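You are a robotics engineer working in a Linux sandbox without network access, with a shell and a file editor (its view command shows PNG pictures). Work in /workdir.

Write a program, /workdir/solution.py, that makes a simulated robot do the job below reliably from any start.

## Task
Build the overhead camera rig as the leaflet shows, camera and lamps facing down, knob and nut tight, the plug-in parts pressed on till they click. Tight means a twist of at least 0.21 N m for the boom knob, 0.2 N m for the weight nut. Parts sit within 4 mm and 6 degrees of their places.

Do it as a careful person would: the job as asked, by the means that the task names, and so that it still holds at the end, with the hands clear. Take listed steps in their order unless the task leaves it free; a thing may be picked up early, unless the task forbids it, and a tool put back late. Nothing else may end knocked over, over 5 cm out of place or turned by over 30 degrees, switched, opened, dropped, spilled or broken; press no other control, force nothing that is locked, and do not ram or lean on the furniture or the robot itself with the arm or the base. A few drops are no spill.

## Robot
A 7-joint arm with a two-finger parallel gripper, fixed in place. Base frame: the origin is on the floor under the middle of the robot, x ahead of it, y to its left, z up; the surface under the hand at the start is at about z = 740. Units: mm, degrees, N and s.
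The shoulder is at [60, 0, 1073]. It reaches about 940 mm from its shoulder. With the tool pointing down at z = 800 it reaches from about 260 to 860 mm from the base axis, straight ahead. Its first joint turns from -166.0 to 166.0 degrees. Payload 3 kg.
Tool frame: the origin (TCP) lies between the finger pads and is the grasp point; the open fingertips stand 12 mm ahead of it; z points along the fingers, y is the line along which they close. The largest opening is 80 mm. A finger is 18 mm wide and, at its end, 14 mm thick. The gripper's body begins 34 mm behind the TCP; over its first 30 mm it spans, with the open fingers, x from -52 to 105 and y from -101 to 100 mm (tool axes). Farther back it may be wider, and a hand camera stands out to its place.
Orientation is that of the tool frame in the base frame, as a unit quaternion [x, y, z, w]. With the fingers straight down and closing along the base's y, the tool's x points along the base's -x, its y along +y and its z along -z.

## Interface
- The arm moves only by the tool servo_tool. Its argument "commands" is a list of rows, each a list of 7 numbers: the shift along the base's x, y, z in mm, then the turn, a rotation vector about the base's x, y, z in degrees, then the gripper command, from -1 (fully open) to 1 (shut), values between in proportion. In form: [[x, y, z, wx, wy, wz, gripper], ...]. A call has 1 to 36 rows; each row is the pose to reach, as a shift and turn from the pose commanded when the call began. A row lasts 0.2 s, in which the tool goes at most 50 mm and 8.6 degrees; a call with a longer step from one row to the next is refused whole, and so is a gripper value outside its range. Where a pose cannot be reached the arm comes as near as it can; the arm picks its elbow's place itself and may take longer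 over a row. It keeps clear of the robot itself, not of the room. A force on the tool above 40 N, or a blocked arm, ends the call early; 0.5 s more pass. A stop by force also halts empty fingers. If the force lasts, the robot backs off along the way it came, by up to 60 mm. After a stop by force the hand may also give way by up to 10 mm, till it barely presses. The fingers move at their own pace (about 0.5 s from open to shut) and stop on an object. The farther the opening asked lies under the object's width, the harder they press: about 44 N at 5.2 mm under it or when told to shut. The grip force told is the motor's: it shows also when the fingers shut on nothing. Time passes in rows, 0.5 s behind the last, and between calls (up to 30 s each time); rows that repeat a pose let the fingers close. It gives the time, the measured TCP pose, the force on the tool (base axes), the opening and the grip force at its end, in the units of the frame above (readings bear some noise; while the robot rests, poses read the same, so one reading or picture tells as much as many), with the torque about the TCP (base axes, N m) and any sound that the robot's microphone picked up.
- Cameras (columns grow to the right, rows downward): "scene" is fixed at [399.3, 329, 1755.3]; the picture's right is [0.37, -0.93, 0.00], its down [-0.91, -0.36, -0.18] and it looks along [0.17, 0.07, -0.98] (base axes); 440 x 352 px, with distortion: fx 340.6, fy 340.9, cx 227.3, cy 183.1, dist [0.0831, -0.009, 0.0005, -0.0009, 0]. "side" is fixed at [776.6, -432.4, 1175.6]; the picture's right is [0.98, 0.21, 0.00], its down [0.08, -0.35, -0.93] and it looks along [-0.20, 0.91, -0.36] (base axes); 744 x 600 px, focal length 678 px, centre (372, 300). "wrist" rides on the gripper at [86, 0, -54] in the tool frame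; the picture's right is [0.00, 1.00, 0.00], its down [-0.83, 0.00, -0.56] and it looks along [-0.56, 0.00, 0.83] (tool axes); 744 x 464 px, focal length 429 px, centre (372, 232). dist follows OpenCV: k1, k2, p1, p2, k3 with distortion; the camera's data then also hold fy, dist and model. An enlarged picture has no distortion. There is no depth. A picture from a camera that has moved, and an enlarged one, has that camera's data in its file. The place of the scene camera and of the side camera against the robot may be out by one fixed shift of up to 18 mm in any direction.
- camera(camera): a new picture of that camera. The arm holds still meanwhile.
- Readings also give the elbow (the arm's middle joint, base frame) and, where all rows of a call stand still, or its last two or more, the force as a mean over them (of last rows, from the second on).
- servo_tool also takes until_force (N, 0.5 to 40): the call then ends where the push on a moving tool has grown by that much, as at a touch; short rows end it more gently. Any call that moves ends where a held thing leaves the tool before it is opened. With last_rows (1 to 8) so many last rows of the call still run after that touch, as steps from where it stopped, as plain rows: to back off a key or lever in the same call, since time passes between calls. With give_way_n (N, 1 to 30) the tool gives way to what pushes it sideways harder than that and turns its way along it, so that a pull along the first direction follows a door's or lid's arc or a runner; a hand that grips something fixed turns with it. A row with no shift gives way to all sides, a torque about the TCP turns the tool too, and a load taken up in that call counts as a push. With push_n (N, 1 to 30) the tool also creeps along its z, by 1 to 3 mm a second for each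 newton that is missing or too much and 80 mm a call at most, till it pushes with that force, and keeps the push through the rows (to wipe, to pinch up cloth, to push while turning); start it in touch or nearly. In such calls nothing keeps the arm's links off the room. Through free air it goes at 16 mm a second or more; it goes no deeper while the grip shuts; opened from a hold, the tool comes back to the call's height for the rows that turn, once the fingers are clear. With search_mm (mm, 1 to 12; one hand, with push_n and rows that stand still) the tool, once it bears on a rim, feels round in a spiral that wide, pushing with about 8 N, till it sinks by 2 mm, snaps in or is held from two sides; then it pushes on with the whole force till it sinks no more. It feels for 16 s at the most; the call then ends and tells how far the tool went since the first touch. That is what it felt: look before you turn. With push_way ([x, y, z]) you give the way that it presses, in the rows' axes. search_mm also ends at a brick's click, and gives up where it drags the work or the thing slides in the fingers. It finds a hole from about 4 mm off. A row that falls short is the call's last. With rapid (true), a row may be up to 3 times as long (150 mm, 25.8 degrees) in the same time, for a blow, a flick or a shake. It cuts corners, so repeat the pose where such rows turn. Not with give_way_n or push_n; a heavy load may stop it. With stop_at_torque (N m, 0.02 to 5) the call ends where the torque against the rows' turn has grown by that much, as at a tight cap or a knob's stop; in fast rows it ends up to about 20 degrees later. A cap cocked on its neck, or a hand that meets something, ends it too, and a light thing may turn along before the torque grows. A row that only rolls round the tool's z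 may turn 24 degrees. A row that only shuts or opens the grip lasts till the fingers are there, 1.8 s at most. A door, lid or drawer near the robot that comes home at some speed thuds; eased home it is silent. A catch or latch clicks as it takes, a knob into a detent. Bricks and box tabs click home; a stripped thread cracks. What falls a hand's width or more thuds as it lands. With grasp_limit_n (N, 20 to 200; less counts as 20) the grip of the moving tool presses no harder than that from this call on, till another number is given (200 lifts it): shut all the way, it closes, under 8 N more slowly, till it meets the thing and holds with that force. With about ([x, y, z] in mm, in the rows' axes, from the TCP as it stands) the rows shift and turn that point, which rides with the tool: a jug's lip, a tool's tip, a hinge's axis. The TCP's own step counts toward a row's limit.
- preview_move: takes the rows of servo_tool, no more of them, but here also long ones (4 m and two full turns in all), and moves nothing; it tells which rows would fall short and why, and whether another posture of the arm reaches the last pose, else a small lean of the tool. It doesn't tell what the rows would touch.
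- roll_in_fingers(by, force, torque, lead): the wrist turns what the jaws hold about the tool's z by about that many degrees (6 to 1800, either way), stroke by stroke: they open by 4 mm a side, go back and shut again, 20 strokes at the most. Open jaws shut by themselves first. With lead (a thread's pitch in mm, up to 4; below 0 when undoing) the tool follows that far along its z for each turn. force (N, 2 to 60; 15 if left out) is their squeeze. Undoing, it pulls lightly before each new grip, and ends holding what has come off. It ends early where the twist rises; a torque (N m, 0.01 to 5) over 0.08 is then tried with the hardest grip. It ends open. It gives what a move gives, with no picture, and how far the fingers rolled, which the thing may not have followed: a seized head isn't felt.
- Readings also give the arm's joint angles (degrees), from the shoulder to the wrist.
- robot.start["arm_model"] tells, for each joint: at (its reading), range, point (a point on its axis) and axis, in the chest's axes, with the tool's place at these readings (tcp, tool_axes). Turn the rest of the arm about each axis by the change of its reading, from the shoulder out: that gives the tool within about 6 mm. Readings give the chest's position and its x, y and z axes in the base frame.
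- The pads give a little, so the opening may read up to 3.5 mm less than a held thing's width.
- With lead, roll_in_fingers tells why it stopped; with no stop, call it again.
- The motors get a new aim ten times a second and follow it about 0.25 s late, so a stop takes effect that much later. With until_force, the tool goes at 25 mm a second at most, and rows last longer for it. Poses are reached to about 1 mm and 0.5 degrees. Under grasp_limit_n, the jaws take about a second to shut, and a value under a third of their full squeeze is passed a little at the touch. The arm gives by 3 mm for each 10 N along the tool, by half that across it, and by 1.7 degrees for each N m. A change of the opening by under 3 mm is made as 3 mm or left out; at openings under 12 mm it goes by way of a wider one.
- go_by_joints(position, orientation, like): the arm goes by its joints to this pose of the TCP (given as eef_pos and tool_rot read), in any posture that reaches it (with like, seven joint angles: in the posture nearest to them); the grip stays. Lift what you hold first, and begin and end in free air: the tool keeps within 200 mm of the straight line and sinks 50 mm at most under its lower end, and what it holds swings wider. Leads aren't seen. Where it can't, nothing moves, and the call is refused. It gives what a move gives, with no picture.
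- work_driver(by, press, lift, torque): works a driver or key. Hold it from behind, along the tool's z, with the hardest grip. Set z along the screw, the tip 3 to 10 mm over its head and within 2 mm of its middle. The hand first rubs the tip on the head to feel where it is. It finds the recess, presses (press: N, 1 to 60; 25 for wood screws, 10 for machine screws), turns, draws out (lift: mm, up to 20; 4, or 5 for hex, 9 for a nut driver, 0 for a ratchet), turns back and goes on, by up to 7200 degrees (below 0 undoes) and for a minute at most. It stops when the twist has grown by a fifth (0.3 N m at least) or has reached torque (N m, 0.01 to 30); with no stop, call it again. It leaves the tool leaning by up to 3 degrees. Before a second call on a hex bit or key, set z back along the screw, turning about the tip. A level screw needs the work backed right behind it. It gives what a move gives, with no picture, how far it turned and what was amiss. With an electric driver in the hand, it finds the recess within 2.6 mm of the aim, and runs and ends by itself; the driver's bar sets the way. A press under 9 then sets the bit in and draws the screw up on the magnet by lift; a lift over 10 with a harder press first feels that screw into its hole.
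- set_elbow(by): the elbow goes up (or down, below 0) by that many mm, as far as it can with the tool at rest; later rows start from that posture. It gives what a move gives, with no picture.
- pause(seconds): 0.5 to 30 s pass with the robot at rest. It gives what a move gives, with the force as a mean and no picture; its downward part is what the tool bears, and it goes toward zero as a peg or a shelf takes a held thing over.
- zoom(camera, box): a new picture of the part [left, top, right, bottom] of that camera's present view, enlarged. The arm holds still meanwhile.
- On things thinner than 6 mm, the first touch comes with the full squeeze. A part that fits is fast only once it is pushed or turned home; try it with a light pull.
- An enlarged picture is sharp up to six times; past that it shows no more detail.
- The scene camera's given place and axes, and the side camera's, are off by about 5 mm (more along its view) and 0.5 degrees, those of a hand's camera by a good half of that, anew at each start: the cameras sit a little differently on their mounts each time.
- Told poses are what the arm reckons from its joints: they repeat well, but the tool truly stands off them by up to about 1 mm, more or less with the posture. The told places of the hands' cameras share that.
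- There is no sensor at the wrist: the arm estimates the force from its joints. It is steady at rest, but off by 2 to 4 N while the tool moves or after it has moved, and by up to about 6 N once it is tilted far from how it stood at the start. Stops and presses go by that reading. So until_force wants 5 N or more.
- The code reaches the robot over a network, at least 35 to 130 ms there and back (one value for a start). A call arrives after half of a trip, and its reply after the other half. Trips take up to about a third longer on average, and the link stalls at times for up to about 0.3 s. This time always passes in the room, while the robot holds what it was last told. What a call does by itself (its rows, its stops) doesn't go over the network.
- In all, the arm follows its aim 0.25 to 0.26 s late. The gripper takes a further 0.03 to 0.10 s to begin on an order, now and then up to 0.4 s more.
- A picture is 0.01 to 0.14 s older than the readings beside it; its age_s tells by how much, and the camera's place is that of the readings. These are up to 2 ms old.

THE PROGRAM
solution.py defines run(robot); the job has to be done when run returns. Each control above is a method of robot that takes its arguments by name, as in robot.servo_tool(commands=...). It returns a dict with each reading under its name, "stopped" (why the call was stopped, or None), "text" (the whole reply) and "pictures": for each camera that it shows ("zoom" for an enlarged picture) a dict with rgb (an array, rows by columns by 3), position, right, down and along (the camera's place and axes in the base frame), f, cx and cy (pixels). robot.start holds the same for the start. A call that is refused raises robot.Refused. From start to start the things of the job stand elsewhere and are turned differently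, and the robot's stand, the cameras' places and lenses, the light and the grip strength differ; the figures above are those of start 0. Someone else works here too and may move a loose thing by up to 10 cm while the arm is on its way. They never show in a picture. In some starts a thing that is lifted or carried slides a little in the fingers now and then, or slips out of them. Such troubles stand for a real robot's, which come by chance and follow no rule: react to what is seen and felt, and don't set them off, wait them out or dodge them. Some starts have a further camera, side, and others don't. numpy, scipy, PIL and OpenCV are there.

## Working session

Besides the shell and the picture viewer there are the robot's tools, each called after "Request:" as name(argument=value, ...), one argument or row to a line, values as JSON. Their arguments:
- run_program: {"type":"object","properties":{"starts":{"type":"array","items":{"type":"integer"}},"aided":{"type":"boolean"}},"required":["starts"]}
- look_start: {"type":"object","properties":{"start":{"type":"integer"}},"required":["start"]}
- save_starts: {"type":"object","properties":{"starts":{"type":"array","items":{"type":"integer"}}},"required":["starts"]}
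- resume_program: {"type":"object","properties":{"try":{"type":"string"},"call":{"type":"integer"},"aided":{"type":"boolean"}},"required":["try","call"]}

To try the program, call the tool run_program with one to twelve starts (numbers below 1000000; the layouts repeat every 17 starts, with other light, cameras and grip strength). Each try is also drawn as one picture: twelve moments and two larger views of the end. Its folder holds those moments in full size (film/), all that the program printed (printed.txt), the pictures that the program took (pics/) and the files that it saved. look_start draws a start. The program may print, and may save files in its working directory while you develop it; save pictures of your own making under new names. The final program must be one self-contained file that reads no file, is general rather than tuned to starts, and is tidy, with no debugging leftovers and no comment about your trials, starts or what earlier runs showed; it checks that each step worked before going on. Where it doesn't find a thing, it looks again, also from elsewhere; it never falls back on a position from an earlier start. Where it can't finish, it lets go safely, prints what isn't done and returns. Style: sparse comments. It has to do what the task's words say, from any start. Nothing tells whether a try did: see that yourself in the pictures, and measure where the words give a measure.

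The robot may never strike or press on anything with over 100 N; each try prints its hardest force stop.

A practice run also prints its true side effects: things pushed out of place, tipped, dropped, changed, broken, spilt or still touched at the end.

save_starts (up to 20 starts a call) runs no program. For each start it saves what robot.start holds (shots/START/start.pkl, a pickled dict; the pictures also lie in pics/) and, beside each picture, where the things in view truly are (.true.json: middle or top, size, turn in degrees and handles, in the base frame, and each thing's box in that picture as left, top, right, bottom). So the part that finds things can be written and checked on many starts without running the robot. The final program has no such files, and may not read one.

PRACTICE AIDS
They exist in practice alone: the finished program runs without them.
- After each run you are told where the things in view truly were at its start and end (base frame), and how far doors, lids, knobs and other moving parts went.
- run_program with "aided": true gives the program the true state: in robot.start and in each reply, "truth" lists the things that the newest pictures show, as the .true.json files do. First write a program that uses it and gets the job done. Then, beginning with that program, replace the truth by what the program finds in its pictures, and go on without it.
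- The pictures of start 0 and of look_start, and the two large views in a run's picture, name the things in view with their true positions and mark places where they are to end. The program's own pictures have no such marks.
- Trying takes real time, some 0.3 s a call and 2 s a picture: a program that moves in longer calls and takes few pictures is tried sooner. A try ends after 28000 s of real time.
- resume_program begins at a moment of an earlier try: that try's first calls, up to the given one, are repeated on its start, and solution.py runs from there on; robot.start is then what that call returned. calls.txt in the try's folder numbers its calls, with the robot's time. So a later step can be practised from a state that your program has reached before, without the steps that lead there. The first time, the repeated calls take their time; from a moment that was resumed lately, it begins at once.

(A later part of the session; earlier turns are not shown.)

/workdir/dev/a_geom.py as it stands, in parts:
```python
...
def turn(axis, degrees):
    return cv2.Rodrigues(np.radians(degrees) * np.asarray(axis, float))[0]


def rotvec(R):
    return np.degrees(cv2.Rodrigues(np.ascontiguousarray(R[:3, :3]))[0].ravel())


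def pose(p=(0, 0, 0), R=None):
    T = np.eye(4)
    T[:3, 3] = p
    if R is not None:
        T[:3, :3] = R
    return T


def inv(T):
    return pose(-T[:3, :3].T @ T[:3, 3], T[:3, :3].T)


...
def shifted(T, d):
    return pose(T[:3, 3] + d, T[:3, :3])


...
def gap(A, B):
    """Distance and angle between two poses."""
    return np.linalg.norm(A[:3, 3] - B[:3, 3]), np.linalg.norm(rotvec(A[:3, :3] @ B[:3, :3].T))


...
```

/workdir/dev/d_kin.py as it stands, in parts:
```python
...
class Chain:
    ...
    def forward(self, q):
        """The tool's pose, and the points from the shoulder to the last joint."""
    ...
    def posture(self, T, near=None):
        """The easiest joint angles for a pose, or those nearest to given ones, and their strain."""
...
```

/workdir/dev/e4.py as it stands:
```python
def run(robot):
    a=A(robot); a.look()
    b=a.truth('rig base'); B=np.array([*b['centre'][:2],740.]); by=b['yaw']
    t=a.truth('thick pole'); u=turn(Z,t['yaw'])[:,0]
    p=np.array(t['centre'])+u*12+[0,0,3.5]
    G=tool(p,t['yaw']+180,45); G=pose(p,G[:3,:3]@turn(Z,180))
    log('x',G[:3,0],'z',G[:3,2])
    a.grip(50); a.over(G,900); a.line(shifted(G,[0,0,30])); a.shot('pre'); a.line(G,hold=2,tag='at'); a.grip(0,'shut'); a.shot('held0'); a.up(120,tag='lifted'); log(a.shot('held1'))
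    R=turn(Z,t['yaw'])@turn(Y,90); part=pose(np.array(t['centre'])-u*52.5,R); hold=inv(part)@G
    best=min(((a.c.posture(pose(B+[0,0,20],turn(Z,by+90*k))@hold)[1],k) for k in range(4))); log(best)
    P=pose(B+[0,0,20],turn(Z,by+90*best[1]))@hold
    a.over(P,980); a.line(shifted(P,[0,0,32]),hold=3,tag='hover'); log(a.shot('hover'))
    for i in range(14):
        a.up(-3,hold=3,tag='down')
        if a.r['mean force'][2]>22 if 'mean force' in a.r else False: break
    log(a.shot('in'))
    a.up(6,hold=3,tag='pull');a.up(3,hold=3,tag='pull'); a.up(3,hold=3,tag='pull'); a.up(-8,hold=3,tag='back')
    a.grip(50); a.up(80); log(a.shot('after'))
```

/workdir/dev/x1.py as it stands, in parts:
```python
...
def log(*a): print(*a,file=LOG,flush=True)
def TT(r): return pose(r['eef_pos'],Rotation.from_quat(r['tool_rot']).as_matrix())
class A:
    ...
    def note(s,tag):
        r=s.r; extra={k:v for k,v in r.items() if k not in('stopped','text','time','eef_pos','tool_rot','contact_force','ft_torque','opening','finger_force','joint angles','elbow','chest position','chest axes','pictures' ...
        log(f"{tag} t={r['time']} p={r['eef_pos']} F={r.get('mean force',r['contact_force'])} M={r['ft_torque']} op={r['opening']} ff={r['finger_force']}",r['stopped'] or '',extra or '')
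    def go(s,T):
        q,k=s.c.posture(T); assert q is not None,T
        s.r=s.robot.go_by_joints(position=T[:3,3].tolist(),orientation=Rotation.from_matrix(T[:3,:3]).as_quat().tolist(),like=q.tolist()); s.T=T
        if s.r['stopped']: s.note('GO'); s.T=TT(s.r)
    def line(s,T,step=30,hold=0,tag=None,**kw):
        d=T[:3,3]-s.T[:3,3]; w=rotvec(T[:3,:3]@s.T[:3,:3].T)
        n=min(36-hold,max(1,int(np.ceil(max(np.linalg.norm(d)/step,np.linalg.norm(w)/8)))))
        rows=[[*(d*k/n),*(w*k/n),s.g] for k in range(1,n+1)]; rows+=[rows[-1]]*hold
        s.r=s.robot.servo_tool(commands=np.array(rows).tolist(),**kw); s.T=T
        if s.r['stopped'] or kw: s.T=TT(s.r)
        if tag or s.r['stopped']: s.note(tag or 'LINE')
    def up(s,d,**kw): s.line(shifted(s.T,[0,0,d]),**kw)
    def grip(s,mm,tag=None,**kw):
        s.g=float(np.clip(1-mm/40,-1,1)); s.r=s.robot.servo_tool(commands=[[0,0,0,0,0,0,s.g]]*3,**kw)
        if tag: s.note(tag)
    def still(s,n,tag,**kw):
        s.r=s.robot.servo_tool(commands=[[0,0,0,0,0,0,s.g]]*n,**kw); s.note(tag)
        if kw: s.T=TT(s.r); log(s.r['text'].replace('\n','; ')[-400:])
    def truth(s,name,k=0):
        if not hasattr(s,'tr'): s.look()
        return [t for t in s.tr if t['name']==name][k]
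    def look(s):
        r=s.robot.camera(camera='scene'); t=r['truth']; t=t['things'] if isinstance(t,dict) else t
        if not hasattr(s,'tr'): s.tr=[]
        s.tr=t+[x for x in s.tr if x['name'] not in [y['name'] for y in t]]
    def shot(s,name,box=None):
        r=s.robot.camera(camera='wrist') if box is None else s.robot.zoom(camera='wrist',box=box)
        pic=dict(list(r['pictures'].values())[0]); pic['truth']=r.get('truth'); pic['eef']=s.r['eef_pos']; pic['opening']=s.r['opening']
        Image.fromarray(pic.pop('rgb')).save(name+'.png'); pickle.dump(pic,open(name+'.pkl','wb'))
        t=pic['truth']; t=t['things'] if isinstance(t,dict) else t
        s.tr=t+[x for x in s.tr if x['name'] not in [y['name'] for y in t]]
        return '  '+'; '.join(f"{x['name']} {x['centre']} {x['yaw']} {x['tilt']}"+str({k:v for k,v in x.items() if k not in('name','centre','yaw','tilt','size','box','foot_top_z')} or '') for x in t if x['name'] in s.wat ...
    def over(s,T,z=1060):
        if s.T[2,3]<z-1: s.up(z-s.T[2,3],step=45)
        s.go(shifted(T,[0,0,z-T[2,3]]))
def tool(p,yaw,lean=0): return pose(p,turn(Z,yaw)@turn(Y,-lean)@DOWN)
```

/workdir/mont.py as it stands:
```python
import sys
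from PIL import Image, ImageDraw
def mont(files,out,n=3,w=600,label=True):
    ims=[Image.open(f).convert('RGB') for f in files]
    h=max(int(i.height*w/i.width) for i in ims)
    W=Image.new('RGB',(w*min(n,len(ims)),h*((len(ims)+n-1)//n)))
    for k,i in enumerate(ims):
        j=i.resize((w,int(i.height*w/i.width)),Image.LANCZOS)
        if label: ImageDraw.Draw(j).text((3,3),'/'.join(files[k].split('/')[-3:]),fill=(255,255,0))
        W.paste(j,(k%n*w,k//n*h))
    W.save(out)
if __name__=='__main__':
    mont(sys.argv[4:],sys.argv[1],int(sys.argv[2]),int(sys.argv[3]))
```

Request:
run_program(
  starts=[10],
  aided=true,
)

```text
start 10: the program crashed; ended at 13 s after 12 calls; force stops 0; side effects: rig lower is still touched; picture: runs/009_start10/film.png
truly, at the start (base frame, mm): rig base middle [648.0, -225.0, 761.0], turned -93.0 degrees; boom arm middle [612.0, -396.0, 768.0], turned 178.0 degrees; counterweight middle [635.0, 35.0, 745.0], turned 35.0 degrees; counterweight middle [618.0, -49.0, 745.0], turned 162.0 degrees; counterweight middle [829.0, -366.0, 745.0], turned 8.0 degrees; small camera middle [532.0, -101.0, 761.0], turned -4.0 degrees; puck lamp middle [778.0, 64.0, 755.0], turned 2.0 degrees; puck lamp middle [790.0, -139.0, 755.0], turned -42.0 degrees; thick pole middle [719.0, -61.0, 753.0], turned 171.0 degrees; thin pole middle [833.0, -19.0, 796.0], turned -67.0 degrees; boom knob middle [700.0, -568.0, 749.0], turned 141.0 degrees; weight nut middle [540.0, -5.0, 748.0], turned 138.0 degrees; camera battery middle [517.0, -165.0, 749.0], turned 37.0 degrees; plug-in microphone middle [775.0, -443.0, 750.0], turned 45.0 degrees; foam windshield middle [567.0, -522.0, 755.0], turned -4.0 degrees
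truly, at the end (base frame, mm): rig base middle [648.0, -225.0, 761.0], turned -93.0 degrees; boom arm middle [612.0, -396.0, 768.0], turned 178.0 degrees; counterweight middle [635.0, 35.0, 745.0], turned 35.0 degrees; counterweight middle [618.0, -49.0, 745.0], turned 162.0 degrees; counterweight middle [829.0, -366.0, 745.0], turned 8.0 degrees; small camera middle [532.0, -101.0, 761.0], turned -4.0 degrees; puck lamp middle [778.0, 64.0, 755.0], turned 2.0 degrees; puck lamp middle [790.0, -139.0, 755.0], turned -42.0 degrees; thick pole middle [720.0, -60.0, 977.0], turned 84.0 degrees; thin pole middle [833.0, -19.0, 796.0], turned -67.0 degrees; boom knob middle [700.0, -568.0, 749.0], turned 141.0 degrees; weight nut middle [540.0, -5.0, 748.0], turned 138.0 degrees; camera battery middle [517.0, -165.0, 749.0], turned 37.0 degrees; plug-in microphone middle [775.0, -443.0, 750.0], turned 45.0 degrees; foam windshield middle [567.0, -522.0, 755.0], turned -4.0 degrees; leaflet middle [955.0, -298.0, 882.0], turned -90.0 degrees
Traceback (most recent call last):
  File "solution.py", line 321, in run
    a.over(P,980); a.line(shifted(P,[0,0,32]),hold=3,tag='hover'); log(a.shot('hover'))
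    ~~~~~~^^^^^^^
  File "solution.py", line 308, in over
    s.go(shifted(T,[0,0,z-T[2,3]]))
    ~~~~^^^^^^^^^^^^^^^^^^^^^^^^^^^
  File "solution.py", line 276, in go
    s.r=s.robot.go_by_joints(position=T[:3,3].tolist(),orientation=Rotation.from_matrix(T[:3,:3]).as_quat().tolist(),like=q.tolist()); s.T=T
        ~~~~~~~~~~~~~~~~~~~~^^^^^^^^^^^^^^^^^^^^^^^^^^^^^^^^^^^^^^^^^^^^^^^^^^^^^^^^^^^^^^^^^^^^^^^^^^^^^^^^^^^^^^^^^^^^^^^^^^^^^^^^^
Refused: it found no way there; nothing moved
```

```bash
cd /workdir; d=$(ls -d runs/* | tail -1); cat $d/log.txt; tail -3 $d/calls.txt | cut -c1-200; python3 mont.py pics/m.png 3 600 $d/{pre,held0,held1,hover,in,after}.png
```

```text
x [ 0.7 -0.1  0.7] z [ 0.7 -0.1 -0.7]
at t=8.2 p=[707.2, -59.0, 756.9] F=[0.23, 3.45, 1.34] M=[-0.44, 0.27, -0.54] op=49.9 ff=0.1  {"joints allow a turn about the tool's z of": [230.0, -190.0]}
shut t=9.5 p=[707.2, -59.0, 756.9] F=[0.12, 3.46, 1.37] M=[-0.47, 0.31, -0.55] op=26.9 ff=35.5  {"joints allow a turn about the tool's z of": [230.0, -190.0]}
lifted t=11.3 p=[707.0, -58.5, 876.5] F=[-1.3, 1.7, -0.4] M=[-0.33, 0.19, -0.3] op=26.9 ff=35.4  {"joints allow a turn about the tool's z of": [230.0, -190.0]}
  rig base [648.0, -225.0, 761.0] -93.0 0; thick pole [719.0, -60.0, 873.0] 48.0 90
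(np.float64(0.27619113463225037), 2)
9 11.3 s servo_tool
10 11.4 s camera
11 12.8 s servo_toolTraceback (most recent call last):
  File "/workdir/mont.py", line 13, in <module>
    mont(sys.argv[4:],sys.argv[1],int(sys.argv[2]),int(sys.argv[3]))
    ~~~~^^^^^^^^^^^^^^^^^^^^^^^^^^^^^^^^^^^^^^^^^^^^^^^^^^^^^^^^^^^^
  File "/workdir/mont.py", line 4, in mont
    ims=[Image.open(f).convert('RGB') for f in files]
         ~~~~~~~~~~^^^
    fp = builtins.open(filename, "rb")
FileNotFoundError: [Errno 2] No such file or directory: 'runs/009_start10/hover.png'
```

View /workdir/pics/m.png

```text
The path /workdir/pics/m.png does not exist. Please provide a valid path.
```

```bash
cd /workdir; python3 - <<'E'
s=open('/workdir/dev/x1.py').read()
a=s.index("    def go(s,T):"); b=s.index("    def line(")
s=s[:a]+'''    def go(s,T):
        q,k=s.c.posture(T); assert q is not None,T
        q0=np.array(s.r['joint angles']); n=2
        while True:
            P=[s.T]
            for k in range(1,n+1):
                F=s.c.forward(q0+(q-q0)*k/n)[0]; P.append(F)
            P[-1]=T
            if max(max(gap(P[i],P[i+1])[0]/45,gap(P[i],P[i+1])[1]/8) for i in range(n))<1: break
            n+=1
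        P=P[1:]
        while P:
            now,P=P[:18],P[18:]
            rows=[[*(F[:3,3]-s.T[:3,3]),*rotvec(F[:3,:3]@s.T[:3,:3].T),s.g] for F in now]
            s.r=s.robot.servo_tool(commands=np.array(rows).tolist()); s.T=now[-1]
            if s.r['stopped']: s.note('GO'); s.T=TT(s.r); return
        dq=np.array(s.r['joint angles'])-q; log('  drift',dq,np.round(gap(TT(s.r),T),1))
        if np.abs(dq).max()>10:
            s.r=s.robot.go_by_joints(position=T[:3,3].tolist(),orientation=Rotation.from_matrix(T[:3,:3]).as_quat().tolist(),like=q.tolist()); log('  fixed',np.array(s.r['joint angles'])-q)
'''+s[b:]
s=s.replace("'mean force')}","'mean force',\"joints allow a turn about the tool's z of\")}")
open('/workdir/dev/x1.py','w').write(s)
E
cat dev/a_geom.py dev/d_kin.py dev/x1.py dev/e4.py > solution.py
```

```text
(no output)
```

Request:
run_program(
  starts=[10],
  aided=true,
)

```text
start 10: the program ran to its end; ended at 52 s after 39 calls; force stops 0; side effects: none; picture: runs/010_start10/film.png
truly, at the start (base frame, mm): rig base middle [648.0, -225.0, 761.0], turned -93.0 degrees; boom arm middle [612.0, -396.0, 768.0], turned 178.0 degrees; counterweight middle [635.0, 35.0, 745.0], turned 35.0 degrees; counterweight middle [618.0, -49.0, 745.0], turned 162.0 degrees; counterweight middle [829.0, -366.0, 745.0], turned 8.0 degrees; small camera middle [532.0, -101.0, 761.0], turned -4.0 degrees; puck lamp middle [778.0, 64.0, 755.0], turned 2.0 degrees; puck lamp middle [790.0, -139.0, 755.0], turned -42.0 degrees; thick pole middle [719.0, -61.0, 753.0], turned 171.0 degrees; thin pole middle [833.0, -19.0, 796.0], turned -67.0 degrees; boom knob middle [700.0, -568.0, 749.0], turned 141.0 degrees; weight nut middle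 [540.0, -5.0, 748.0], turned 138.0 degrees; camera battery middle [517.0, -165.0, 749.0], turned 37.0 degrees; plug-in microphone middle [775.0, -443.0, 750.0], turned 45.0 degrees; foam windshield middle [567.0, -522.0, 755.0], turned -4.0 degrees
truly, at the end (base frame, mm): rig base middle [648.0, -225.0, 761.0], turned -93.0 degrees; boom arm middle [612.0, -396.0, 768.0], turned 178.0 degrees; counterweight middle [635.0, 35.0, 745.0], turned 35.0 degrees; counterweight middle [618.0, -49.0, 745.0], turned 162.0 degrees; counterweight middle [829.0, -366.0, 745.0], turned 8.0 degrees; small camera middle [532.0, -101.0, 761.0], turned -4.0 degrees; puck lamp middle [778.0, 64.0, 755.0], turned 2.0 degrees; puck lamp middle [790.0, -139.0, 755.0], turned -42.0 degrees; thick pole middle [648.0, -225.0, 813.0], turned -93.0 degrees; thin pole middle [833.0, -19.0, 796.0], turned -67.0 degrees; boom knob middle [700.0, -568.0, 749.0], turned 141.0 degrees; weight nut middle [540.0, -5.0, 748.0], turned 138.0 degrees; camera battery middle [517.0, -165.0, 749.0], turned 37.0 degrees; plug-in microphone middle [775.0, -443.0, 750.0], turned 45.0 degrees; foam windshield middle [567.0, -522.0, 755.0], turned -4.0 degrees; leaflet middle [955.0, -298.0, 882.0], turned -90.0 degrees
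```

```bash
cd /workdir; d=$(ls -d runs/* | tail -1); cat $d/log.txt; python3 mont.py pics/m.png 3 600 $d/{pre,held0,held1,hover,in,after}.png
```

```text
x [ 0.7 -0.1  0.7] z [ 0.7 -0.1 -0.7]
  drift [ 3.1 -0.5 -3.2 -0.6 -1.6 -1.1  2.9] [0.4 0.1]
at t=10.3 p=[707.3, -59.0, 756.7] F=[0.54, 2.61, 1.01] M=[-0.31, 0.28, -0.49] op=49.9 ff=0.0  
shut t=11.7 p=[707.3, -59.0, 756.8] F=[0.44, 2.38, 1.29] M=[-0.32, 0.31, -0.55] op=26.9 ff=35.4  
lifted t=13.3 p=[706.7, -59.2, 875.8] F=[-0.9, 2.9, -0.9] M=[-0.3, 0.24, -0.38] op=26.9 ff=35.0  
  rig base [648.0, -225.0, 761.0] -93.0 0; thick pole [719.0, -61.0, 873.0] -66.0 90
(np.float64(0.27619113463225037), 2)
  drift [-17.3   2.5  22.2   1.1 -11.   -4.6   6.2] [0.5 0.1]
  fixed [-0.6 -0.2  0.7  0.4 -0.3 -0.4  0.1]
hover t=23.7 p=[647.5, -228.5, 856.2] F=[-0.18, 2.02, 1.8] M=[-0.16, 0.36, 0.3] op=26.9 ff=35.0  
  rig base [648.0, -225.0, 761.0] -93.0 0; thick pole [648.0, -225.0, 845.0] -93.0 0
down t=25.4 p=[647.7, -228.5, 853.6] F=[-0.19, 2.04, 1.69] M=[-0.05, 0.3, 0.08] op=26.9 ff=34.9  
down t=26.7 p=[647.7, -228.5, 850.5] F=[0.28, 2.06, 1.38] M=[0.02, 0.3, 0.3] op=26.9 ff=34.8  
down t=28.1 p=[647.6, -228.4, 847.7] F=[-0.14, 2.41, 1.6] M=[-0.15, 0.35, 0.31] op=26.9 ff=34.4  
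down t=29.4 p=[647.7, -228.4, 844.5] F=[-1.26, 2.0, 2.77] M=[-0.06, 0.14, 0.12] op=26.9 ff=34.7  
down t=30.8 p=[647.6, -228.5, 841.5] F=[-0.86, 1.62, 2.02] M=[-0.1, 0.28, 0.22] op=26.9 ff=35.2  
down t=32.2 p=[647.7, -228.7, 838.7] F=[-1.53, 2.05, 1.86] M=[-0.07, 0.08, 0.18] op=26.9 ff=34.3  
down t=33.5 p=[647.5, -228.6, 835.5] F=[-2.03, 1.81, 1.71] M=[-0.07, 0.22, 0.06] op=26.9 ff=35.1  
down t=34.9 p=[647.6, -228.5, 832.7] F=[-1.99, 1.84, 1.52] M=[-0.12, 0.2, 0.12] op=26.9 ff=34.9  
down t=36.3 p=[647.7, -228.5, 829.3] F=[-0.66, 1.47, 0.81] M=[0.09, 0.28, 0.21] op=26.9 ff=35.4  
down t=37.6 p=[647.8, -228.5, 826.2] F=[-0.74, 2.2, 1.18] M=[-0.04, 0.21, 0.28] op=26.9 ff=35.4  
down t=39.0 p=[647.9, -228.7, 825.2] F=[-0.95, 2.99, 5.1] M=[-0.06, 0.38, 0.26] op=26.9 ff=35.2  
down t=40.4 p=[648.0, -228.9, 825.1] F=[-2.61, 4.17, 11.64] M=[0.0, 0.48, 0.31] op=26.9 ff=35.0  
down t=41.7 p=[648.1, -229.2, 825.0] F=[-4.39, 5.09, 18.24] M=[0.06, 0.56, 0.32] op=26.9 ff=35.1  
down t=43.1 p=[647.6, -228.8, 823.9] F=[-7.66, 6.88, 22.55] M=[0.23, 0.55, 0.38] op=26.9 ff=35.3  {'heard': 'snap'}
  rig base [648.0, -225.0, 761.0] -93.0 0; thick pole [648.0, -225.0, 813.0] -93.0 0
pull t=44.7 p=[647.6, -228.8, 823.9] F=[-2.67, 4.64, 8.8] M=[0.11, 0.35, 0.3] op=26.9 ff=35.0  
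pull t=46.1 p=[647.6, -228.8, 823.9] F=[-0.14, 3.34, 1.66] M=[0.08, 0.27, 0.31] op=26.9 ff=34.6  
pull t=47.5 p=[647.6, -228.7, 823.9] F=[2.14, 1.87, -6.2] M=[0.07, 0.23, 0.35] op=26.9 ff=34.8  
back t=48.8 p=[647.6, -228.8, 823.9] F=[-4.34, 5.04, 11.91] M=[0.08, 0.4, 0.29] op=26.9 ff=34.7  
  rig base [648.0, -225.0, 761.0] -93.0 0; thick pole [648.0, -225.0, 813.0] -93.0 0
```

View /workdir/pics/m.png

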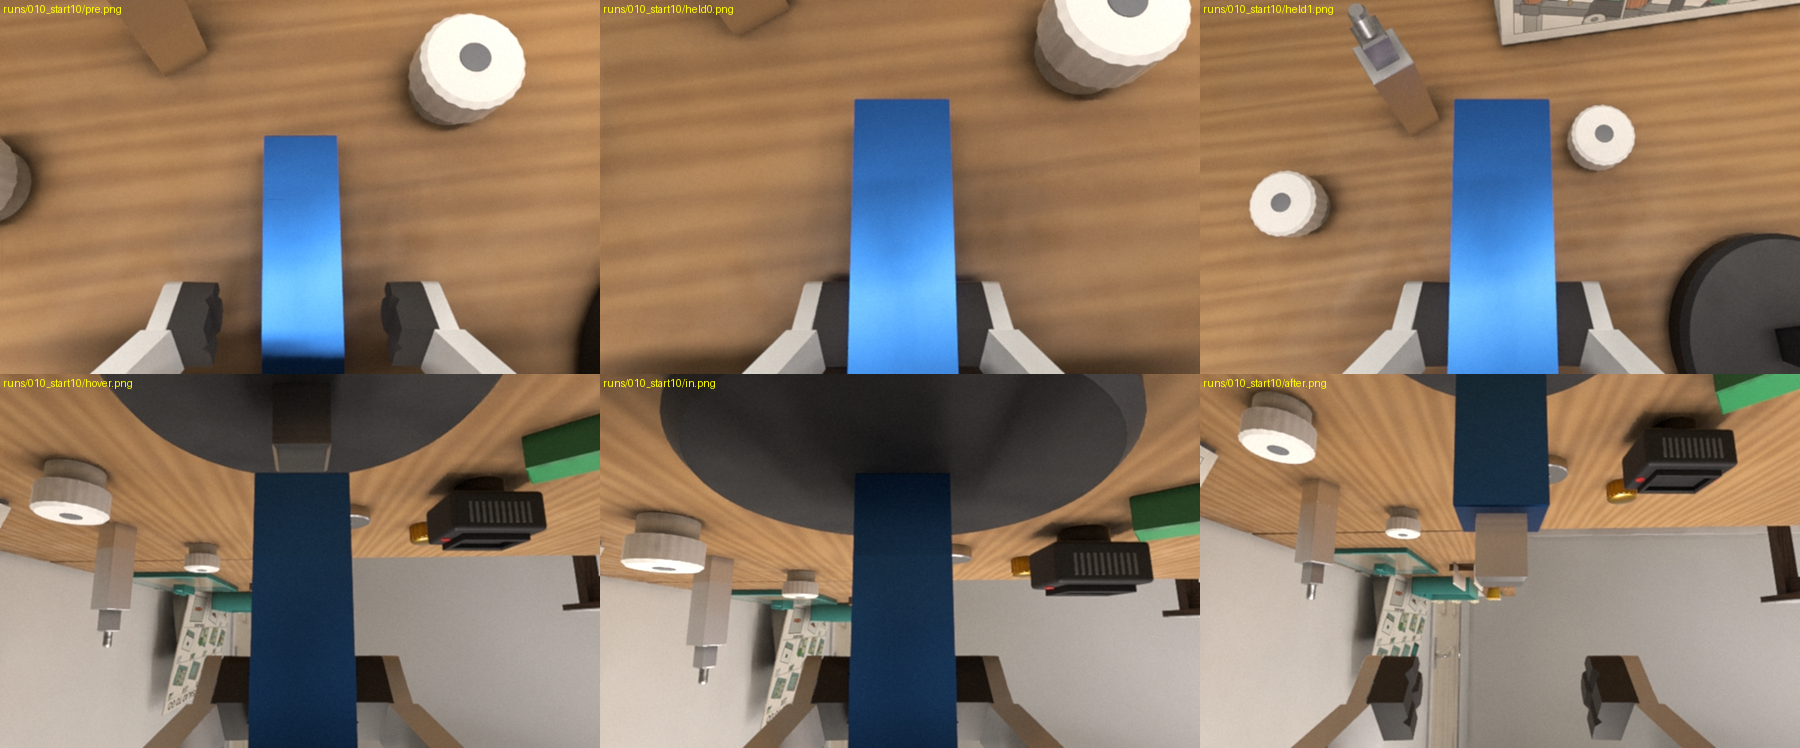

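```bash
cd /workdir; cat > dev/e5.py <<'E'
def run(robot):
    a=A(robot); a.look()
    b=a.truth('rig base'); B=np.array([*b['centre'][:2],740.]); by=b['yaw']
    def press(P,name,limit=30,top=14):
        a.line(shifted(P,[0,0,top+10]),hold=3,tag=name+' hover want %s'%P[:3,3]); f0=a.r['mean force'][2]; log(a.shot(name+'_hover'))
        a.line(shifted(P,[0,0,-6]),step=4,tag=' touch',until_force=6)
        for i in range(14):
            if limit<8: break
            a.up(-2,hold=2,tag='  down')
            if a.r['mean force'][2]-f0>limit or a.r.get('heard'): break
        log(a.shot(name+'_in'))
        a.line(shifted(TT(a.r),[0,0,0]),hold=2)
    def leave(name,w):
        a.grip(w+14); a.up(40); log(a.shot(name+'_after'))
    def pick(name,h,w,yaw=None,k=0,off=0,z=1060):
        t=a.truth(name,k); a.watch=(name,'rig base')
        if yaw is None: yaw=np.degrees(np.arctan2(t['centre'][1],t['centre'][0]-60))
        elif yaw=='own': yaw=t['yaw']
        p=np.array([*t['centre'][:2],740.+h])+turn(Z,t['yaw'])[:,0]*off
        G=tool(p,yaw)
        a.grip(min(80,w+24)); a.over(G,z); a.line(shifted(G,[0,0,40])); a.line(G,hold=2); a.grip(0,name+' shut'); a.shot(name+'_held0'); a.up(100,hold=3,tag=' lifted'); log(a.shot(name+'_held1'))
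    t=a.truth('thick pole'); u=turn(Z,t['yaw'])[:,0]
    p=np.array(t['centre'])+u*12+[0,0,3.5]
    G=tool(p,t['yaw']+180,45); G=pose(p,G[:3,:3]@turn(Z,180))
    a.grip(50); a.over(G,900); a.line(shifted(G,[0,0,30])); a.line(G,hold=2); a.grip(0,'shut'); a.up(120,tag='lifted')
    R=turn(Z,t['yaw'])@turn(Y,90); part=pose(np.array(t['centre'])-u*52.5,R); hold=inv(part)@G
    P=pose(B+[0,0,20],turn(Z,by+180))@hold
    a.over(P,980); press(P,'thick',top=22); leave('thick',27)
    t=a.truth('thin pole'); pick('thin pole',80,23,t['yaw']+90,z=960)
    P=tool(B+[0,0,105+80],by+90); a.over(P,1000); press(P,'thin',top=20); leave('thin',23)
    t=a.truth('boom arm'); pick('boom arm',14,32,t['yaw']-180,off=-42,z=1000)
    D=by+180; Rb=turn(Z,D); H=B+[0,0,185]
    P=tool(H+[0,0,14],D-180); a.over(P,1000); press(P,'boom',top=28); leave('boom',32)
    pick('boom knob',13,33,z=1020)
    P=tool(H+[0,0,20+13],D-90); a.over(P,1020); a.watch=('boom knob','rig base','boom arm'); press(P,'knob',limit=0,top=10)
    for i in range(3):
        a.r=robot.roll_in_fingers(by=720,force=15,torque=0.3,lead=1.25); a.T=TT(a.r); a.g=1-a.r['opening']/40; a.note('roll'); log(a.r['text'].replace('\n','; ')[:300],'...',a.r['text'].replace('\n','; ')[-300:]); log(a.shot('knob%d'%i))
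        if a.r['stopped']: break
    leave('knob',33)
E
cat dev/a_geom.py dev/d_kin.py dev/x1.py dev/e5.py > solution.py
```

```text
(no output)
```

Request:
run_program(
  starts=[10],
  aided=true,
)

```text
start 10: the program crashed; ended at 104 s after 81 calls; force stops 0; side effects: none; picture: runs/011_start10/film.png
truly, at the start (base frame, mm): rig base middle [648.0, -225.0, 761.0], turned -93.0 degrees; boom arm middle [612.0, -396.0, 768.0], turned 178.0 degrees; counterweight middle [635.0, 35.0, 745.0], turned 35.0 degrees; counterweight middle [618.0, -49.0, 745.0], turned 162.0 degrees; counterweight middle [829.0, -366.0, 745.0], turned 8.0 degrees; small camera middle [532.0, -101.0, 761.0], turned -4.0 degrees; puck lamp middle [778.0, 64.0, 755.0], turned 2.0 degrees; puck lamp middle [790.0, -139.0, 755.0], turned -42.0 degrees; thick pole middle [719.0, -61.0, 753.0], turned 171.0 degrees; thin pole middle [833.0, -19.0, 796.0], turned -67.0 degrees; boom knob middle [700.0, -568.0, 749.0], turned 141.0 degrees; weight nut middle [540.0, -5.0, 748.0], turned 138.0 degrees; camera battery middle [517.0, -165.0, 749.0], turned 37.0 degrees; plug-in microphone middle [775.0, -443.0, 750.0], turned 45.0 degrees; foam windshield middle [567.0, -522.0, 755.0], turned -4.0 degrees
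truly, at the end (base frame, mm): rig base middle [648.0, -225.0, 761.0], turned -93.0 degrees; boom arm middle [650.0, -183.0, 952.0], turned 87.0 degrees; counterweight middle [635.0, 35.0, 745.0], turned 35.0 degrees; counterweight middle [618.0, -49.0, 745.0], turned 162.0 degrees; counterweight middle [829.0, -366.0, 745.0], turned 8.0 degrees; small camera middle [532.0, -101.0, 761.0], turned -4.0 degrees; puck lamp middle [778.0, 64.0, 755.0], turned 2.0 degrees; puck lamp middle [790.0, -139.0, 755.0], turned -42.0 degrees; thick pole middle [648.0, -225.0, 813.0], turned -93.0 degrees; thin pole middle [648.0, -225.0, 902.0], turned -93.0 degrees; boom knob middle [700.0, -568.0, 749.0], turned 141.0 degrees; weight nut middle [540.0, -5.0, 748.0], turned 138.0 degrees; camera battery middle [517.0, -165.0, 749.0], turned 37.0 degrees; plug-in microphone middle [775.0, -443.0, 750.0], turned 45.0 degrees; foam windshield middle [567.0, -522.0, 755.0], turned -4.0 degrees; leaflet middle [955.0, -298.0, 882.0], turned -90.0 degrees
Traceback (most recent call last):
  File "solution.py", line 358, in run
    pick('boom knob',13,33,z=1020)
    ~~~~^^^^^^^^^^^^^^^^^^^^^^^^^^
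  File "solution.py", line 345, in pick
    a.grip(min(80,w+24)); a.over(G,z); a.line(shifted(G,[0,0,40])); a.line(G,hold=2); a.grip(0,name+' shut'); a.shot(name+'_held0'); a.up(100,hold=3,tag=' lifted'); log(a.shot(name+'_held1'))
                          ~~~~~~^^^^^
  File "solution.py", line 323, in over
    s.go(shifted(T,[0,0,z-T[2,3]]))
    ~~~~^^^^^^^^^^^^^^^^^^^^^^^^^^^
  File "solution.py", line 275, in go
    q,k=s.c.posture(T); assert q is not None,T
                               ^^^^^^^^^^^^^
AssertionError: [[  -0.7    0.7    0.   700. ]
 [   0.7    0.7    0.  -568. ]
 [   0.     0.    -1.  1020. ]
 [   0.     0.     0.     1. ]]
```

```bash
cd /workdir; d=$(ls -d runs/* | tail -1); grep -v drift $d/log.txt | sed 's/rig base \[648.0, -225.0, 761.0\] -93.0 0;//; s/M=\[[^]]*\]//'; tail -2 $d/calls.txt
```

```text
shut t=11.2 p=[707.4, -59.2, 756.1] F=[0.23, 3.91, 1.47]  op=26.9 ff=35.4  
lifted t=12.5 p=[706.7, -59.2, 876.3] F=[0.4, 3.4, -1.1]  op=26.9 ff=34.7  
  fixed [-0.8  0.1  1.  -0.  -0.5 -0.1  0.4]
thick hover want [ 647.8 -228.5  824.5] t=22.6 p=[647.6, -228.4, 856.3] F=[-0.32, 2.27, -0.01]  op=26.9 ff=35.3  
   thick pole [648.0, -225.0, 845.0] -93.0 0
 touch t=25.5 p=[647.8, -228.8, 825.3] F=[-0.9, 2.0, 3.0]  op=26.9 ff=35.2 stopped in row 10: the force on the tool changed by as much as was asked; the commanded pose now lies on the row's line, as far along as the tool got {'stopped in row 10': "the force on the tool changed by as much as was asked; the commanded pose now lies on the row's line, as far along as the tool got"}
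  down t=26.6 p=[647.8, -228.9, 825.2] F=[-2.05, 2.59, 7.27]  op=26.9 ff=34.7  
  down t=27.8 p=[647.9, -229.0, 825.1] F=[-3.38, 3.22, 11.81]  op=26.9 ff=35.5  
  down t=29.0 p=[647.9, -229.1, 825.0] F=[-4.61, 3.84, 16.14]  op=26.9 ff=34.9  
  down t=30.1 p=[648.0, -229.3, 824.9] F=[-5.86, 4.37, 20.46]  op=26.9 ff=35.1  
  down t=31.4 p=[647.8, -228.4, 824.1] F=[-8.38, 5.95, 22.2]  op=26.9 ff=35.0  {'heard': 'snap'}
   thick pole [648.0, -225.0, 813.0] -93.0 0
   thick pole [648.0, -225.0, 813.0] -93.0 0
thin pole shut t=45.2 p=[832.8, -19.1, 820.0] F=[-0.43, 1.0, 1.47]  op=22.4 ff=34.9  
 lifted t=47.4 p=[832.7, -18.5, 919.9] F=[0.28, 1.46, -1.6]  op=22.4 ff=35.3  
   thin pole [833.0, -18.0, 896.0] -67.0 0
  fixed [ 0.7 -0.  -0.7  0.1  0.2  0.1 -0.3]
thin hover want [ 648. -225.  925.] t=53.9 p=[648.0, -225.0, 955.2] F=[0.2, 0.91, -1.32]  op=22.1 ff=33.8  
   thin pole [648.0, -225.0, 926.0] -93.0 0
 touch t=56.3 p=[648.2, -225.2, 931.8] F=[-0.5, 0.0, 0.3]  op=22.1 ff=33.9 stopped in row 8: the force on the tool changed by as much as was asked; the commanded pose now lies on the row's line, as far along as the tool got {'stopped in row 8': "the force on the tool changed by as much as was asked; the commanded pose now lies on the row's line, as far along as the tool got"}
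  down t=57.4 p=[648.3, -225.3, 931.8] F=[-1.27, 0.34, 3.71]  op=22.1 ff=34.3  
  down t=58.6 p=[648.3, -225.3, 931.7] F=[-2.31, 0.76, 7.53]  op=22.1 ff=33.7  
  down t=59.8 p=[648.4, -225.4, 931.6] F=[-3.33, 1.13, 11.28]  op=22.1 ff=33.6  
  down t=60.9 p=[648.2, -225.3, 931.6] F=[-2.86, 1.41, 14.43]  op=22.1 ff=34.1  
  down t=62.1 p=[649.0, -225.6, 931.7] F=[-4.53, 1.96, 17.81]  op=22.1 ff=33.7  
  down t=63.2 p=[648.1, -225.4, 930.9] F=[-6.33, 2.48, 18.42]  op=22.1 ff=34.0  {'heard': 'snap'}
   thin pole [648.0, -225.0, 902.0] -93.0 0
   thin pole [648.0, -225.0, 902.0] -93.0 0
boom arm shut t=75.6 p=[653.7, -397.2, 754.1] F=[-0.52, 1.49, 0.39]  op=31.7 ff=35.4  
 lifted t=77.9 p=[653.6, -397.4, 853.8] F=[0.1, 1.25, -2.26]  op=31.7 ff=34.7  
   boom arm [612.0, -396.0, 868.0] 178.0 0
  fixed [ 1.3  0.2 -1.4 -0.2  0.5  0.4 -0.5]
boom hover want [ 648. -225.  939.] t=85.0 p=[648.2, -225.0, 976.9] F=[-0.85, 0.88, -2.8]  op=31.7 ff=34.5  
   boom arm [650.0, -183.0, 991.0] 87.0 0
 touch t=88.2 p=[648.2, -225.5, 939.4] F=[-0.9, 1.7, 0.4]  op=31.7 ff=34.8 stopped in row 11: the force on the tool changed by as much as was asked; the commanded pose now lies on the row's line, as far along as the tool got {'stopped in row 11': "the force on the tool changed by as much as was asked; the commanded pose now lies on the row's line, as far along as the tool got"}
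  down t=89.4 p=[648.2, -225.5, 939.4] F=[-0.85, 1.73, 2.61]  op=31.7 ff=34.4  
  down t=90.6 p=[648.2, -225.5, 939.4] F=[-1.58, 2.06, 6.55]  op=31.7 ff=34.4  
  down t=91.7 p=[648.3, -225.5, 939.4] F=[-2.72, 2.54, 10.21]  op=31.7 ff=35.0  
  down t=92.9 p=[648.4, -225.6, 939.4] F=[-4.0, 3.02, 13.94]  op=31.7 ff=34.8  
  down t=94.0 p=[648.4, -225.6, 939.4] F=[-5.24, 3.55, 17.59]  op=31.7 ff=35.0  
  down t=95.2 p=[648.5, -225.5, 939.4] F=[-6.73, 2.54, 21.23]  op=31.7 ff=34.5  
  down t=96.4 p=[648.4, -225.6, 939.4] F=[-4.88, 3.48, 24.29]  op=31.7 ff=35.0  
  down t=97.5 p=[648.5, -225.6, 939.4] F=[-8.72, 3.44, 28.51]  op=31.7 ff=35.2  
   boom arm [651.0, -183.0, 953.0] 87.0 0
   boom arm [650.0, -183.0, 952.0] 87.0 2
80 102.9 s servo_tool
81 103.6 s servo_tool
```

```bash
cd /workdir; python3 - <<'E'
s=open('/workdir/dev/x1.py').read()
s=s.replace("r['stopped'] or '',extra or '')","(r['stopped'] or '')[:60],extra or '')").replace("if k not in('stopped','text',","if not k.startswith('stopped') and k not in('stopped','text',")
open('/workdir/dev/x1.py','w').write(s)
s=open('/workdir/dev/e5.py').read()
head=s[:s.index("    t=a.truth('thick pole')")]
open('/workdir/dev/e5h.py','w').write(head+'''    D=by+180; Rb=turn(Z,D); H=B+[0,0,185]
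    def fetch(name,h,w,to):
        t=a.truth(name); az=np.degrees(np.arctan2(t['centre'][1],t['centre'][0]-60))
        G=tool([*t['centre'][:2],740+h],az,25); a.grip(w+24); a.over(G,1050); a.line(shifted(G,[0,0,40]),step=45); a.line(G,hold=2); a.grip(0,'fetch'); a.up(60)
        az=np.degrees(np.arctan2(to[1],to[0]-60)); G=tool([*to,740.5+h],az,25); a.over(G,830); a.line(G,hold=2); a.grip(w+24); a.up(60); a.look()
    def screw(name,lead,n=3,**kw):
        for i in range(n):
            a.r=robot.roll_in_fingers(lead=lead,**kw); a.T=TT(a.r); a.g=1-a.r['opening']/40; a.note('roll'); log(a.r['text'].replace('\\n','; ')[:300]); log(a.shot(name+'%d'%i))
''')
E
cat > dev/e6.py <<'E'
    fetch('boom knob',15,33,(520,-400))
    pick('boom knob',13,33,z=850)
    P=tool(H+[0,0,20+13],D-90); a.over(P,1020); a.watch=('boom knob','rig base','boom arm'); press(P,'knob',limit=0,top=10)
    screw('knob',1.25,n=1,by=360,force=15,torque=0.3)
    screw('knobb',1.25,n=3,by=720,force=15,torque=0.3)
    leave('knob',33)
E
cat dev/a_geom.py dev/d_kin.py dev/x1.py dev/e5h.py dev/e6.py > solution.py; tail -5 runs/011_start10/calls.txt
```

```text
77 100.3 s servo_tool
78 101.3 s servo_tool
79 101.3 s camera
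80 102.9 s servo_tool
81 103.6 s servo_tool
```

Request:
resume_program(
  try="011_start10",
  call=79,
  aided=true,
)

```text
start 10: the program ran to its end; ended at 317 s after 42 calls; force stops 0; side effects: none; picture: runs/012_start10/film.png
truly, at the start (base frame, mm): rig base middle [648.0, -225.0, 761.0], turned -93.0 degrees; boom arm middle [612.0, -396.0, 768.0], turned 178.0 degrees; counterweight middle [635.0, 35.0, 745.0], turned 35.0 degrees; counterweight middle [618.0, -49.0, 745.0], turned 162.0 degrees; counterweight middle [829.0, -366.0, 745.0], turned 8.0 degrees; small camera middle [532.0, -101.0, 761.0], turned -4.0 degrees; puck lamp middle [778.0, 64.0, 755.0], turned 2.0 degrees; puck lamp middle [790.0, -139.0, 755.0], turned -42.0 degrees; thick pole middle [719.0, -61.0, 753.0], turned 171.0 degrees; thin pole middle [833.0, -19.0, 796.0], turned -67.0 degrees; boom knob middle [700.0, -568.0, 749.0], turned 141.0 degrees; weight nut middle [540.0, -5.0, 748.0], turned 138.0 degrees; camera battery middle [517.0, -165.0, 749.0], turned 37.0 degrees; plug-in microphone middle [775.0, -443.0, 750.0], turned 45.0 degrees; foam windshield middle [567.0, -522.0, 755.0], turned -4.0 degrees
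truly, at the end (base frame, mm): rig base middle [648.0, -225.0, 761.0], turned -93.0 degrees; boom arm middle [650.0, -184.0, 953.0], turned 87.0 degrees; counterweight middle [635.0, 35.0, 745.0], turned 35.0 degrees; counterweight middle [618.0, -49.0, 745.0], turned 162.0 degrees; counterweight middle [829.0, -366.0, 745.0], turned 8.0 degrees; small camera middle [532.0, -101.0, 761.0], turned -4.0 degrees; puck lamp middle [778.0, 64.0, 755.0], turned 2.0 degrees; puck lamp middle [790.0, -139.0, 755.0], turned -42.0 degrees; thick pole middle [648.0, -225.0, 813.0], turned -93.0 degrees; thin pole middle [648.0, -225.0, 902.0], turned -93.0 degrees; boom knob middle [648.0, -225.0, 954.0], turned 168.0 degrees; weight nut middle [540.0, -5.0, 748.0], turned 138.0 degrees; camera battery middle [517.0, -165.0, 749.0], turned 37.0 degrees; plug-in microphone middle [775.0, -443.0, 750.0], turned 45.0 degrees; foam windshield middle [567.0, -522.0, 755.0], turned -4.0 degrees; leaflet middle [955.0, -298.0, 882.0], turned -90.0 degrees
```

```bash
cd /workdir; d=$(ls -d runs/* | tail -1); grep -v drift $d/log.txt | sed 's/rig base \[648.0, -225.0, 761.0\] -93.0 0;//; s/M=\[[^]]*\]//'; tail -2 $d/calls.txt
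```

```text
fetch t=110.9 p=[700.7, -567.3, 755.0] F=[-0.83, 1.69, -0.11]  op=32.0 ff=35.1  
boom knob shut t=126.2 p=[520.7, -400.0, 752.8] F=[-1.08, 1.51, -0.88]  op=32.0 ff=35.5  
 lifted t=128.4 p=[520.6, -399.8, 852.8] F=[-1.08, 1.44, -1.68]  op=32.0 ff=34.6  
   boom knob [520.0, -399.0, 849.0] 142.0 0
  fixed [ 0.2  0.1 -0.2 -0.1 -0.1  0.1  0.3]
knob hover want [ 648. -225.  958.] t=135.8 p=[648.1, -225.4, 978.4] F=[-1.04, 1.09, -0.26]  op=32.0 ff=34.8  
   boom arm [650.0, -183.0, 952.0] 87.0 2; boom knob [647.0, -225.0, 975.0] 179.0 0
 touch t=137.7 p=[648.7, -225.7, 965.5] F=[-0.9, 1.0, 1.3]  op=32.0 ff=35.0 stopped in row 5: the force on the tool changed by as much a 
   boom arm [650.0, -183.0, 952.0] 87.0 2; boom knob [648.0, -225.0, 962.0] 180.0 0
roll t=167.8 p=[647.4, -225.4, 964.5] F=[-0.95, 0.49, -0.65]  op=49.3 ff=0.0  {'fingers rolled': 360.0, 'strokes': 4}
time: 167.8; eef_pos: [647.4, -225.4, 964.5]; tool_rot: [0.027, 1.0, -0.001, 0.001]; contact_force: [-0.9, 0.5, -0.6]; mean force: [-0.95, 0.49, -0.65]; ft_torque: [0.01, 0.05, -0.13]; opening: 49.3; finger_force: 0.0; joint angles: [-18.1, 20.2, -3.1, 107.5, 1.3, 52.1, -18.7]; elbow: [236.0, -62.0,
   boom arm [650.0, -183.0, 952.0] 87.0 2; boom knob [648.0, -225.0, 960.0] -180.0 0
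roll t=220.9 p=[647.7, -225.4, 963.4] F=[-0.54, 0.86, -1.01]  op=50.2 ff=0.0  {'fingers rolled': 720.0, 'strokes': 6}
time: 220.9; eef_pos: [647.7, -225.4, 963.4]; tool_rot: [0.028, 1.0, -0.01, 0.001]; contact_force: [-0.5, 0.9, -1.0]; mean force: [-0.54, 0.86, -1.01]; ft_torque: [-0.23, 0.0, -0.06]; opening: 50.2; finger_force: 0.0; joint angles: [-7.1, 20.8, -14.8, 107.8, 5.3, 51.6, -21.1]; elbow: [243.0, -44.0, 
   boom arm [650.0, -183.0, 952.0] 87.0 2; boom knob [648.0, -225.0, 958.0] -180.0 0
roll t=275.5 p=[647.4, -225.2, 962.3] F=[-1.15, 0.09, -1.34]  op=50.2 ff=0.0  {'fingers rolled': 720.0, 'strokes': 6}
time: 275.5; eef_pos: [647.4, -225.2, 962.3]; tool_rot: [0.031, 0.999, -0.012, 0.001]; contact_force: [-1.2, 0.0, -1.2]; mean force: [-1.15, 0.09, -1.34]; ft_torque: [0.0, 0.02, -0.13]; opening: 50.2; finger_force: 0.0; joint angles: [-6.2, 20.9, -15.8, 108.0, 5.5, 51.5, -20.8]; elbow: [242.9, -42.0
   boom arm [650.0, -183.0, 952.0] 87.0 2; boom knob [648.0, -225.0, 955.0] -178.0 0
roll t=314.0 p=[647.1, -225.6, 961.4] F=[-1.07, 0.84, -1.79]  op=49.3 ff=0.1 the twist at the wrist rose to the torque asked for {'fingers rolled': 359.0, 'strokes': 5}
time: 314.0; eef_pos: [647.1, -225.6, 961.4]; tool_rot: [-0.302, 0.953, -0.015, -0.003]; contact_force: [-1.0, 0.9, -1.9]; mean force: [-1.07, 0.84, -1.79]; ft_torque: [-0.08, 0.04, -0.12]; opening: 49.3; finger_force: 0.1; joint angles: [-11.5, 20.4, -9.9, 108.3, 2.5, 50.8, -57.5]; elbow: [239.8, -
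   boom arm [650.0, -184.0, 953.0] 87.0 0; boom knob [648.0, -225.0, 954.0] 168.0 0
   boom arm [650.0, -184.0, 953.0] 87.0 0; boom knob [648.0, -225.0, 954.0] 168.0 0
120 316.4 s servo_tool
121 316.5 s camera
```

```bash
cd /workdir; cat > dev/e7.py <<'E'
    a.watch=('boom knob','rig base','boom arm')
    P=tool(H+[0,0,20+15],D-90); a.line(P,hold=2); a.grip(0,'knob grip'); a.still(4,'rest')
    for i in range(8):
        a.line(pose(a.T[:3,3],turn(Z,-1)@a.T[:3,:3]),hold=3); a.note('tw %.1f'%rotvec(TT(a.r)[:3,:3]@P[:3,:3].T)[2])
    log(a.shot('tw'))
    a.line(P,hold=3,tag='back'); leave('knob',33)
    S=H+Rb@[-70,0,0]
    for k,near in enumerate(((635,35),(618,-49),(829,-366))):
        a.over(tool([500,-200,1050],0),1050); a.look()
        ts=[t for t in a.tr if t['name']=='counterweight']; i=min(range(len(ts)),key=lambda i:np.hypot(*(np.array(ts[i]['centre'][:2])-near)))
        pick('counterweight',14,40,k=i,z=1050 if k<2 else 1000)
        P=tool(S+[0,0,14+10*k+14],D-90-90); a.over(P,1040); a.watch=('counterweight','boom arm'); press(P,'weight%d'%k,limit=0,top=42-10*k); leave('weight%d'%k,40)
        if k==1: a.over(tool([700,-400,1050],0),1050)
    a.over(tool([500,-200,1050],0),1050); a.look()
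    pick('weight nut',14,27,z=1050)
    P=tool(S+[0,0,44+14],D-180); a.over(P,1040); a.watch=('weight nut','boom arm','rig base'); press(P,'nut',limit=0,top=14)
    screw('nut',1.25,n=1,by=1800,force=15,torque=0.3)
    screw('nutb',1.25,n=1,by=1800,force=15,torque=0.3)
    leave('nut',27)
E
cat dev/a_geom.py dev/d_kin.py dev/x1.py dev/e5h.py dev/e7.py > solution.py; cat > sl.sh <<'E'
d=$(ls -d runs/* | tail -1); grep -v drift $d/log.txt | sed 's/rig base \[648.0, -225.0, 761.0\] -93.0 0;//' | cut -c1-260; tail -1 $d/calls.txt
E
```

```text
(no output)
```

Request:
resume_program(
  try="012_start10",
  call=121,
  aided=true,
)

```text
start 10: the program crashed; ended at 238 s after 69 calls; force stops 3, the hardest at 62 N; side effects: none; picture: runs/013_start10/film.png
truly, at the start (base frame, mm): rig base middle [648.0, -225.0, 761.0], turned -93.0 degrees; boom arm middle [612.0, -396.0, 768.0], turned 178.0 degrees; counterweight middle [635.0, 35.0, 745.0], turned 35.0 degrees; counterweight middle [618.0, -49.0, 745.0], turned 162.0 degrees; counterweight middle [829.0, -366.0, 745.0], turned 8.0 degrees; small camera middle [532.0, -101.0, 761.0], turned -4.0 degrees; puck lamp middle [778.0, 64.0, 755.0], turned 2.0 degrees; puck lamp middle [790.0, -139.0, 755.0], turned -42.0 degrees; thick pole middle [719.0, -61.0, 753.0], turned 171.0 degrees; thin pole middle [833.0, -19.0, 796.0], turned -67.0 degrees; boom knob middle [700.0, -568.0, 749.0], turned 141.0 degrees; weight nut middle [540.0, -5.0, 748.0], turned 138.0 degrees; camera battery middle [517.0, -165.0, 749.0], turned 37.0 degrees; plug-in microphone middle [775.0, -443.0, 750.0], turned 45.0 degrees; foam windshield middle [567.0, -522.0, 755.0], turned -4.0 degrees
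truly, at the end (base frame, mm): rig base middle [645.0, -225.0, 761.0], turned -96.0 degrees; boom arm middle [650.0, -183.0, 953.0], turned 83.0 degrees; counterweight middle [637.0, -294.0, 944.0], turned -64.0 degrees; counterweight middle [618.0, -49.0, 745.0], turned 162.0 degrees; counterweight middle [829.0, -366.0, 745.0], turned 8.0 degrees; small camera middle [532.0, -101.0, 761.0], turned -4.0 degrees; puck lamp middle [778.0, 64.0, 755.0], turned 2.0 degrees; puck lamp middle [790.0, -139.0, 755.0], turned -42.0 degrees; thick pole middle [645.0, -225.0, 813.0], turned -96.0 degrees; thin pole middle [645.0, -225.0, 902.0], turned -96.0 degrees; boom knob middle [505.0, -419.0, 749.0], turned 83.0 degrees; weight nut middle [540.0, -5.0, 748.0], turned 138.0 degrees; camera battery middle [517.0, -165.0, 749.0], turned 37.0 degrees; plug-in microphone middle [775.0, -443.0, 750.0], turned 45.0 degrees; foam windshield middle [567.0, -522.0, 755.0], turned -4.0 degrees
Traceback (most recent call last):
  File "solution.py", line 364, in run
    pick('counterweight',14,40,k=i,z=1050 if k<2 else 1000)
    ~~~~^^^^^^^^^^^^^^^^^^^^^^^^^^^^^^^^^^^^^^^^^^^^^^^^^^^
  File "solution.py", line 345, in pick
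    a.grip(min(80,w+24)); a.over(G,z); a.line(shifted(G,[0,0,40])); a.line(G,hold=2); a.grip(0,name+' shut'); a.shot(name+'_held0'); a.up(100,hold=3,tag=' lifted'); log(a.shot(name+'_held1'))
                          ~~~~~~^^^^^
  File "solution.py", line 323, in over
    s.go(shifted(T,[0,0,z-T[2,3]]))
    ~~~~^^^^^^^^^^^^^^^^^^^^^^^^^^^
  File "solution.py", line 275, in go
    q,k=s.c.posture(T); assert q is not None,T
                               ^^^^^^^^^^^^^
AssertionError: [[  -0.9    0.4    0.   829. ]
 [   0.4    0.9    0.  -366. ]
 [   0.     0.    -1.  1000. ]
 [   0.     0.     0.     1. ]]
```

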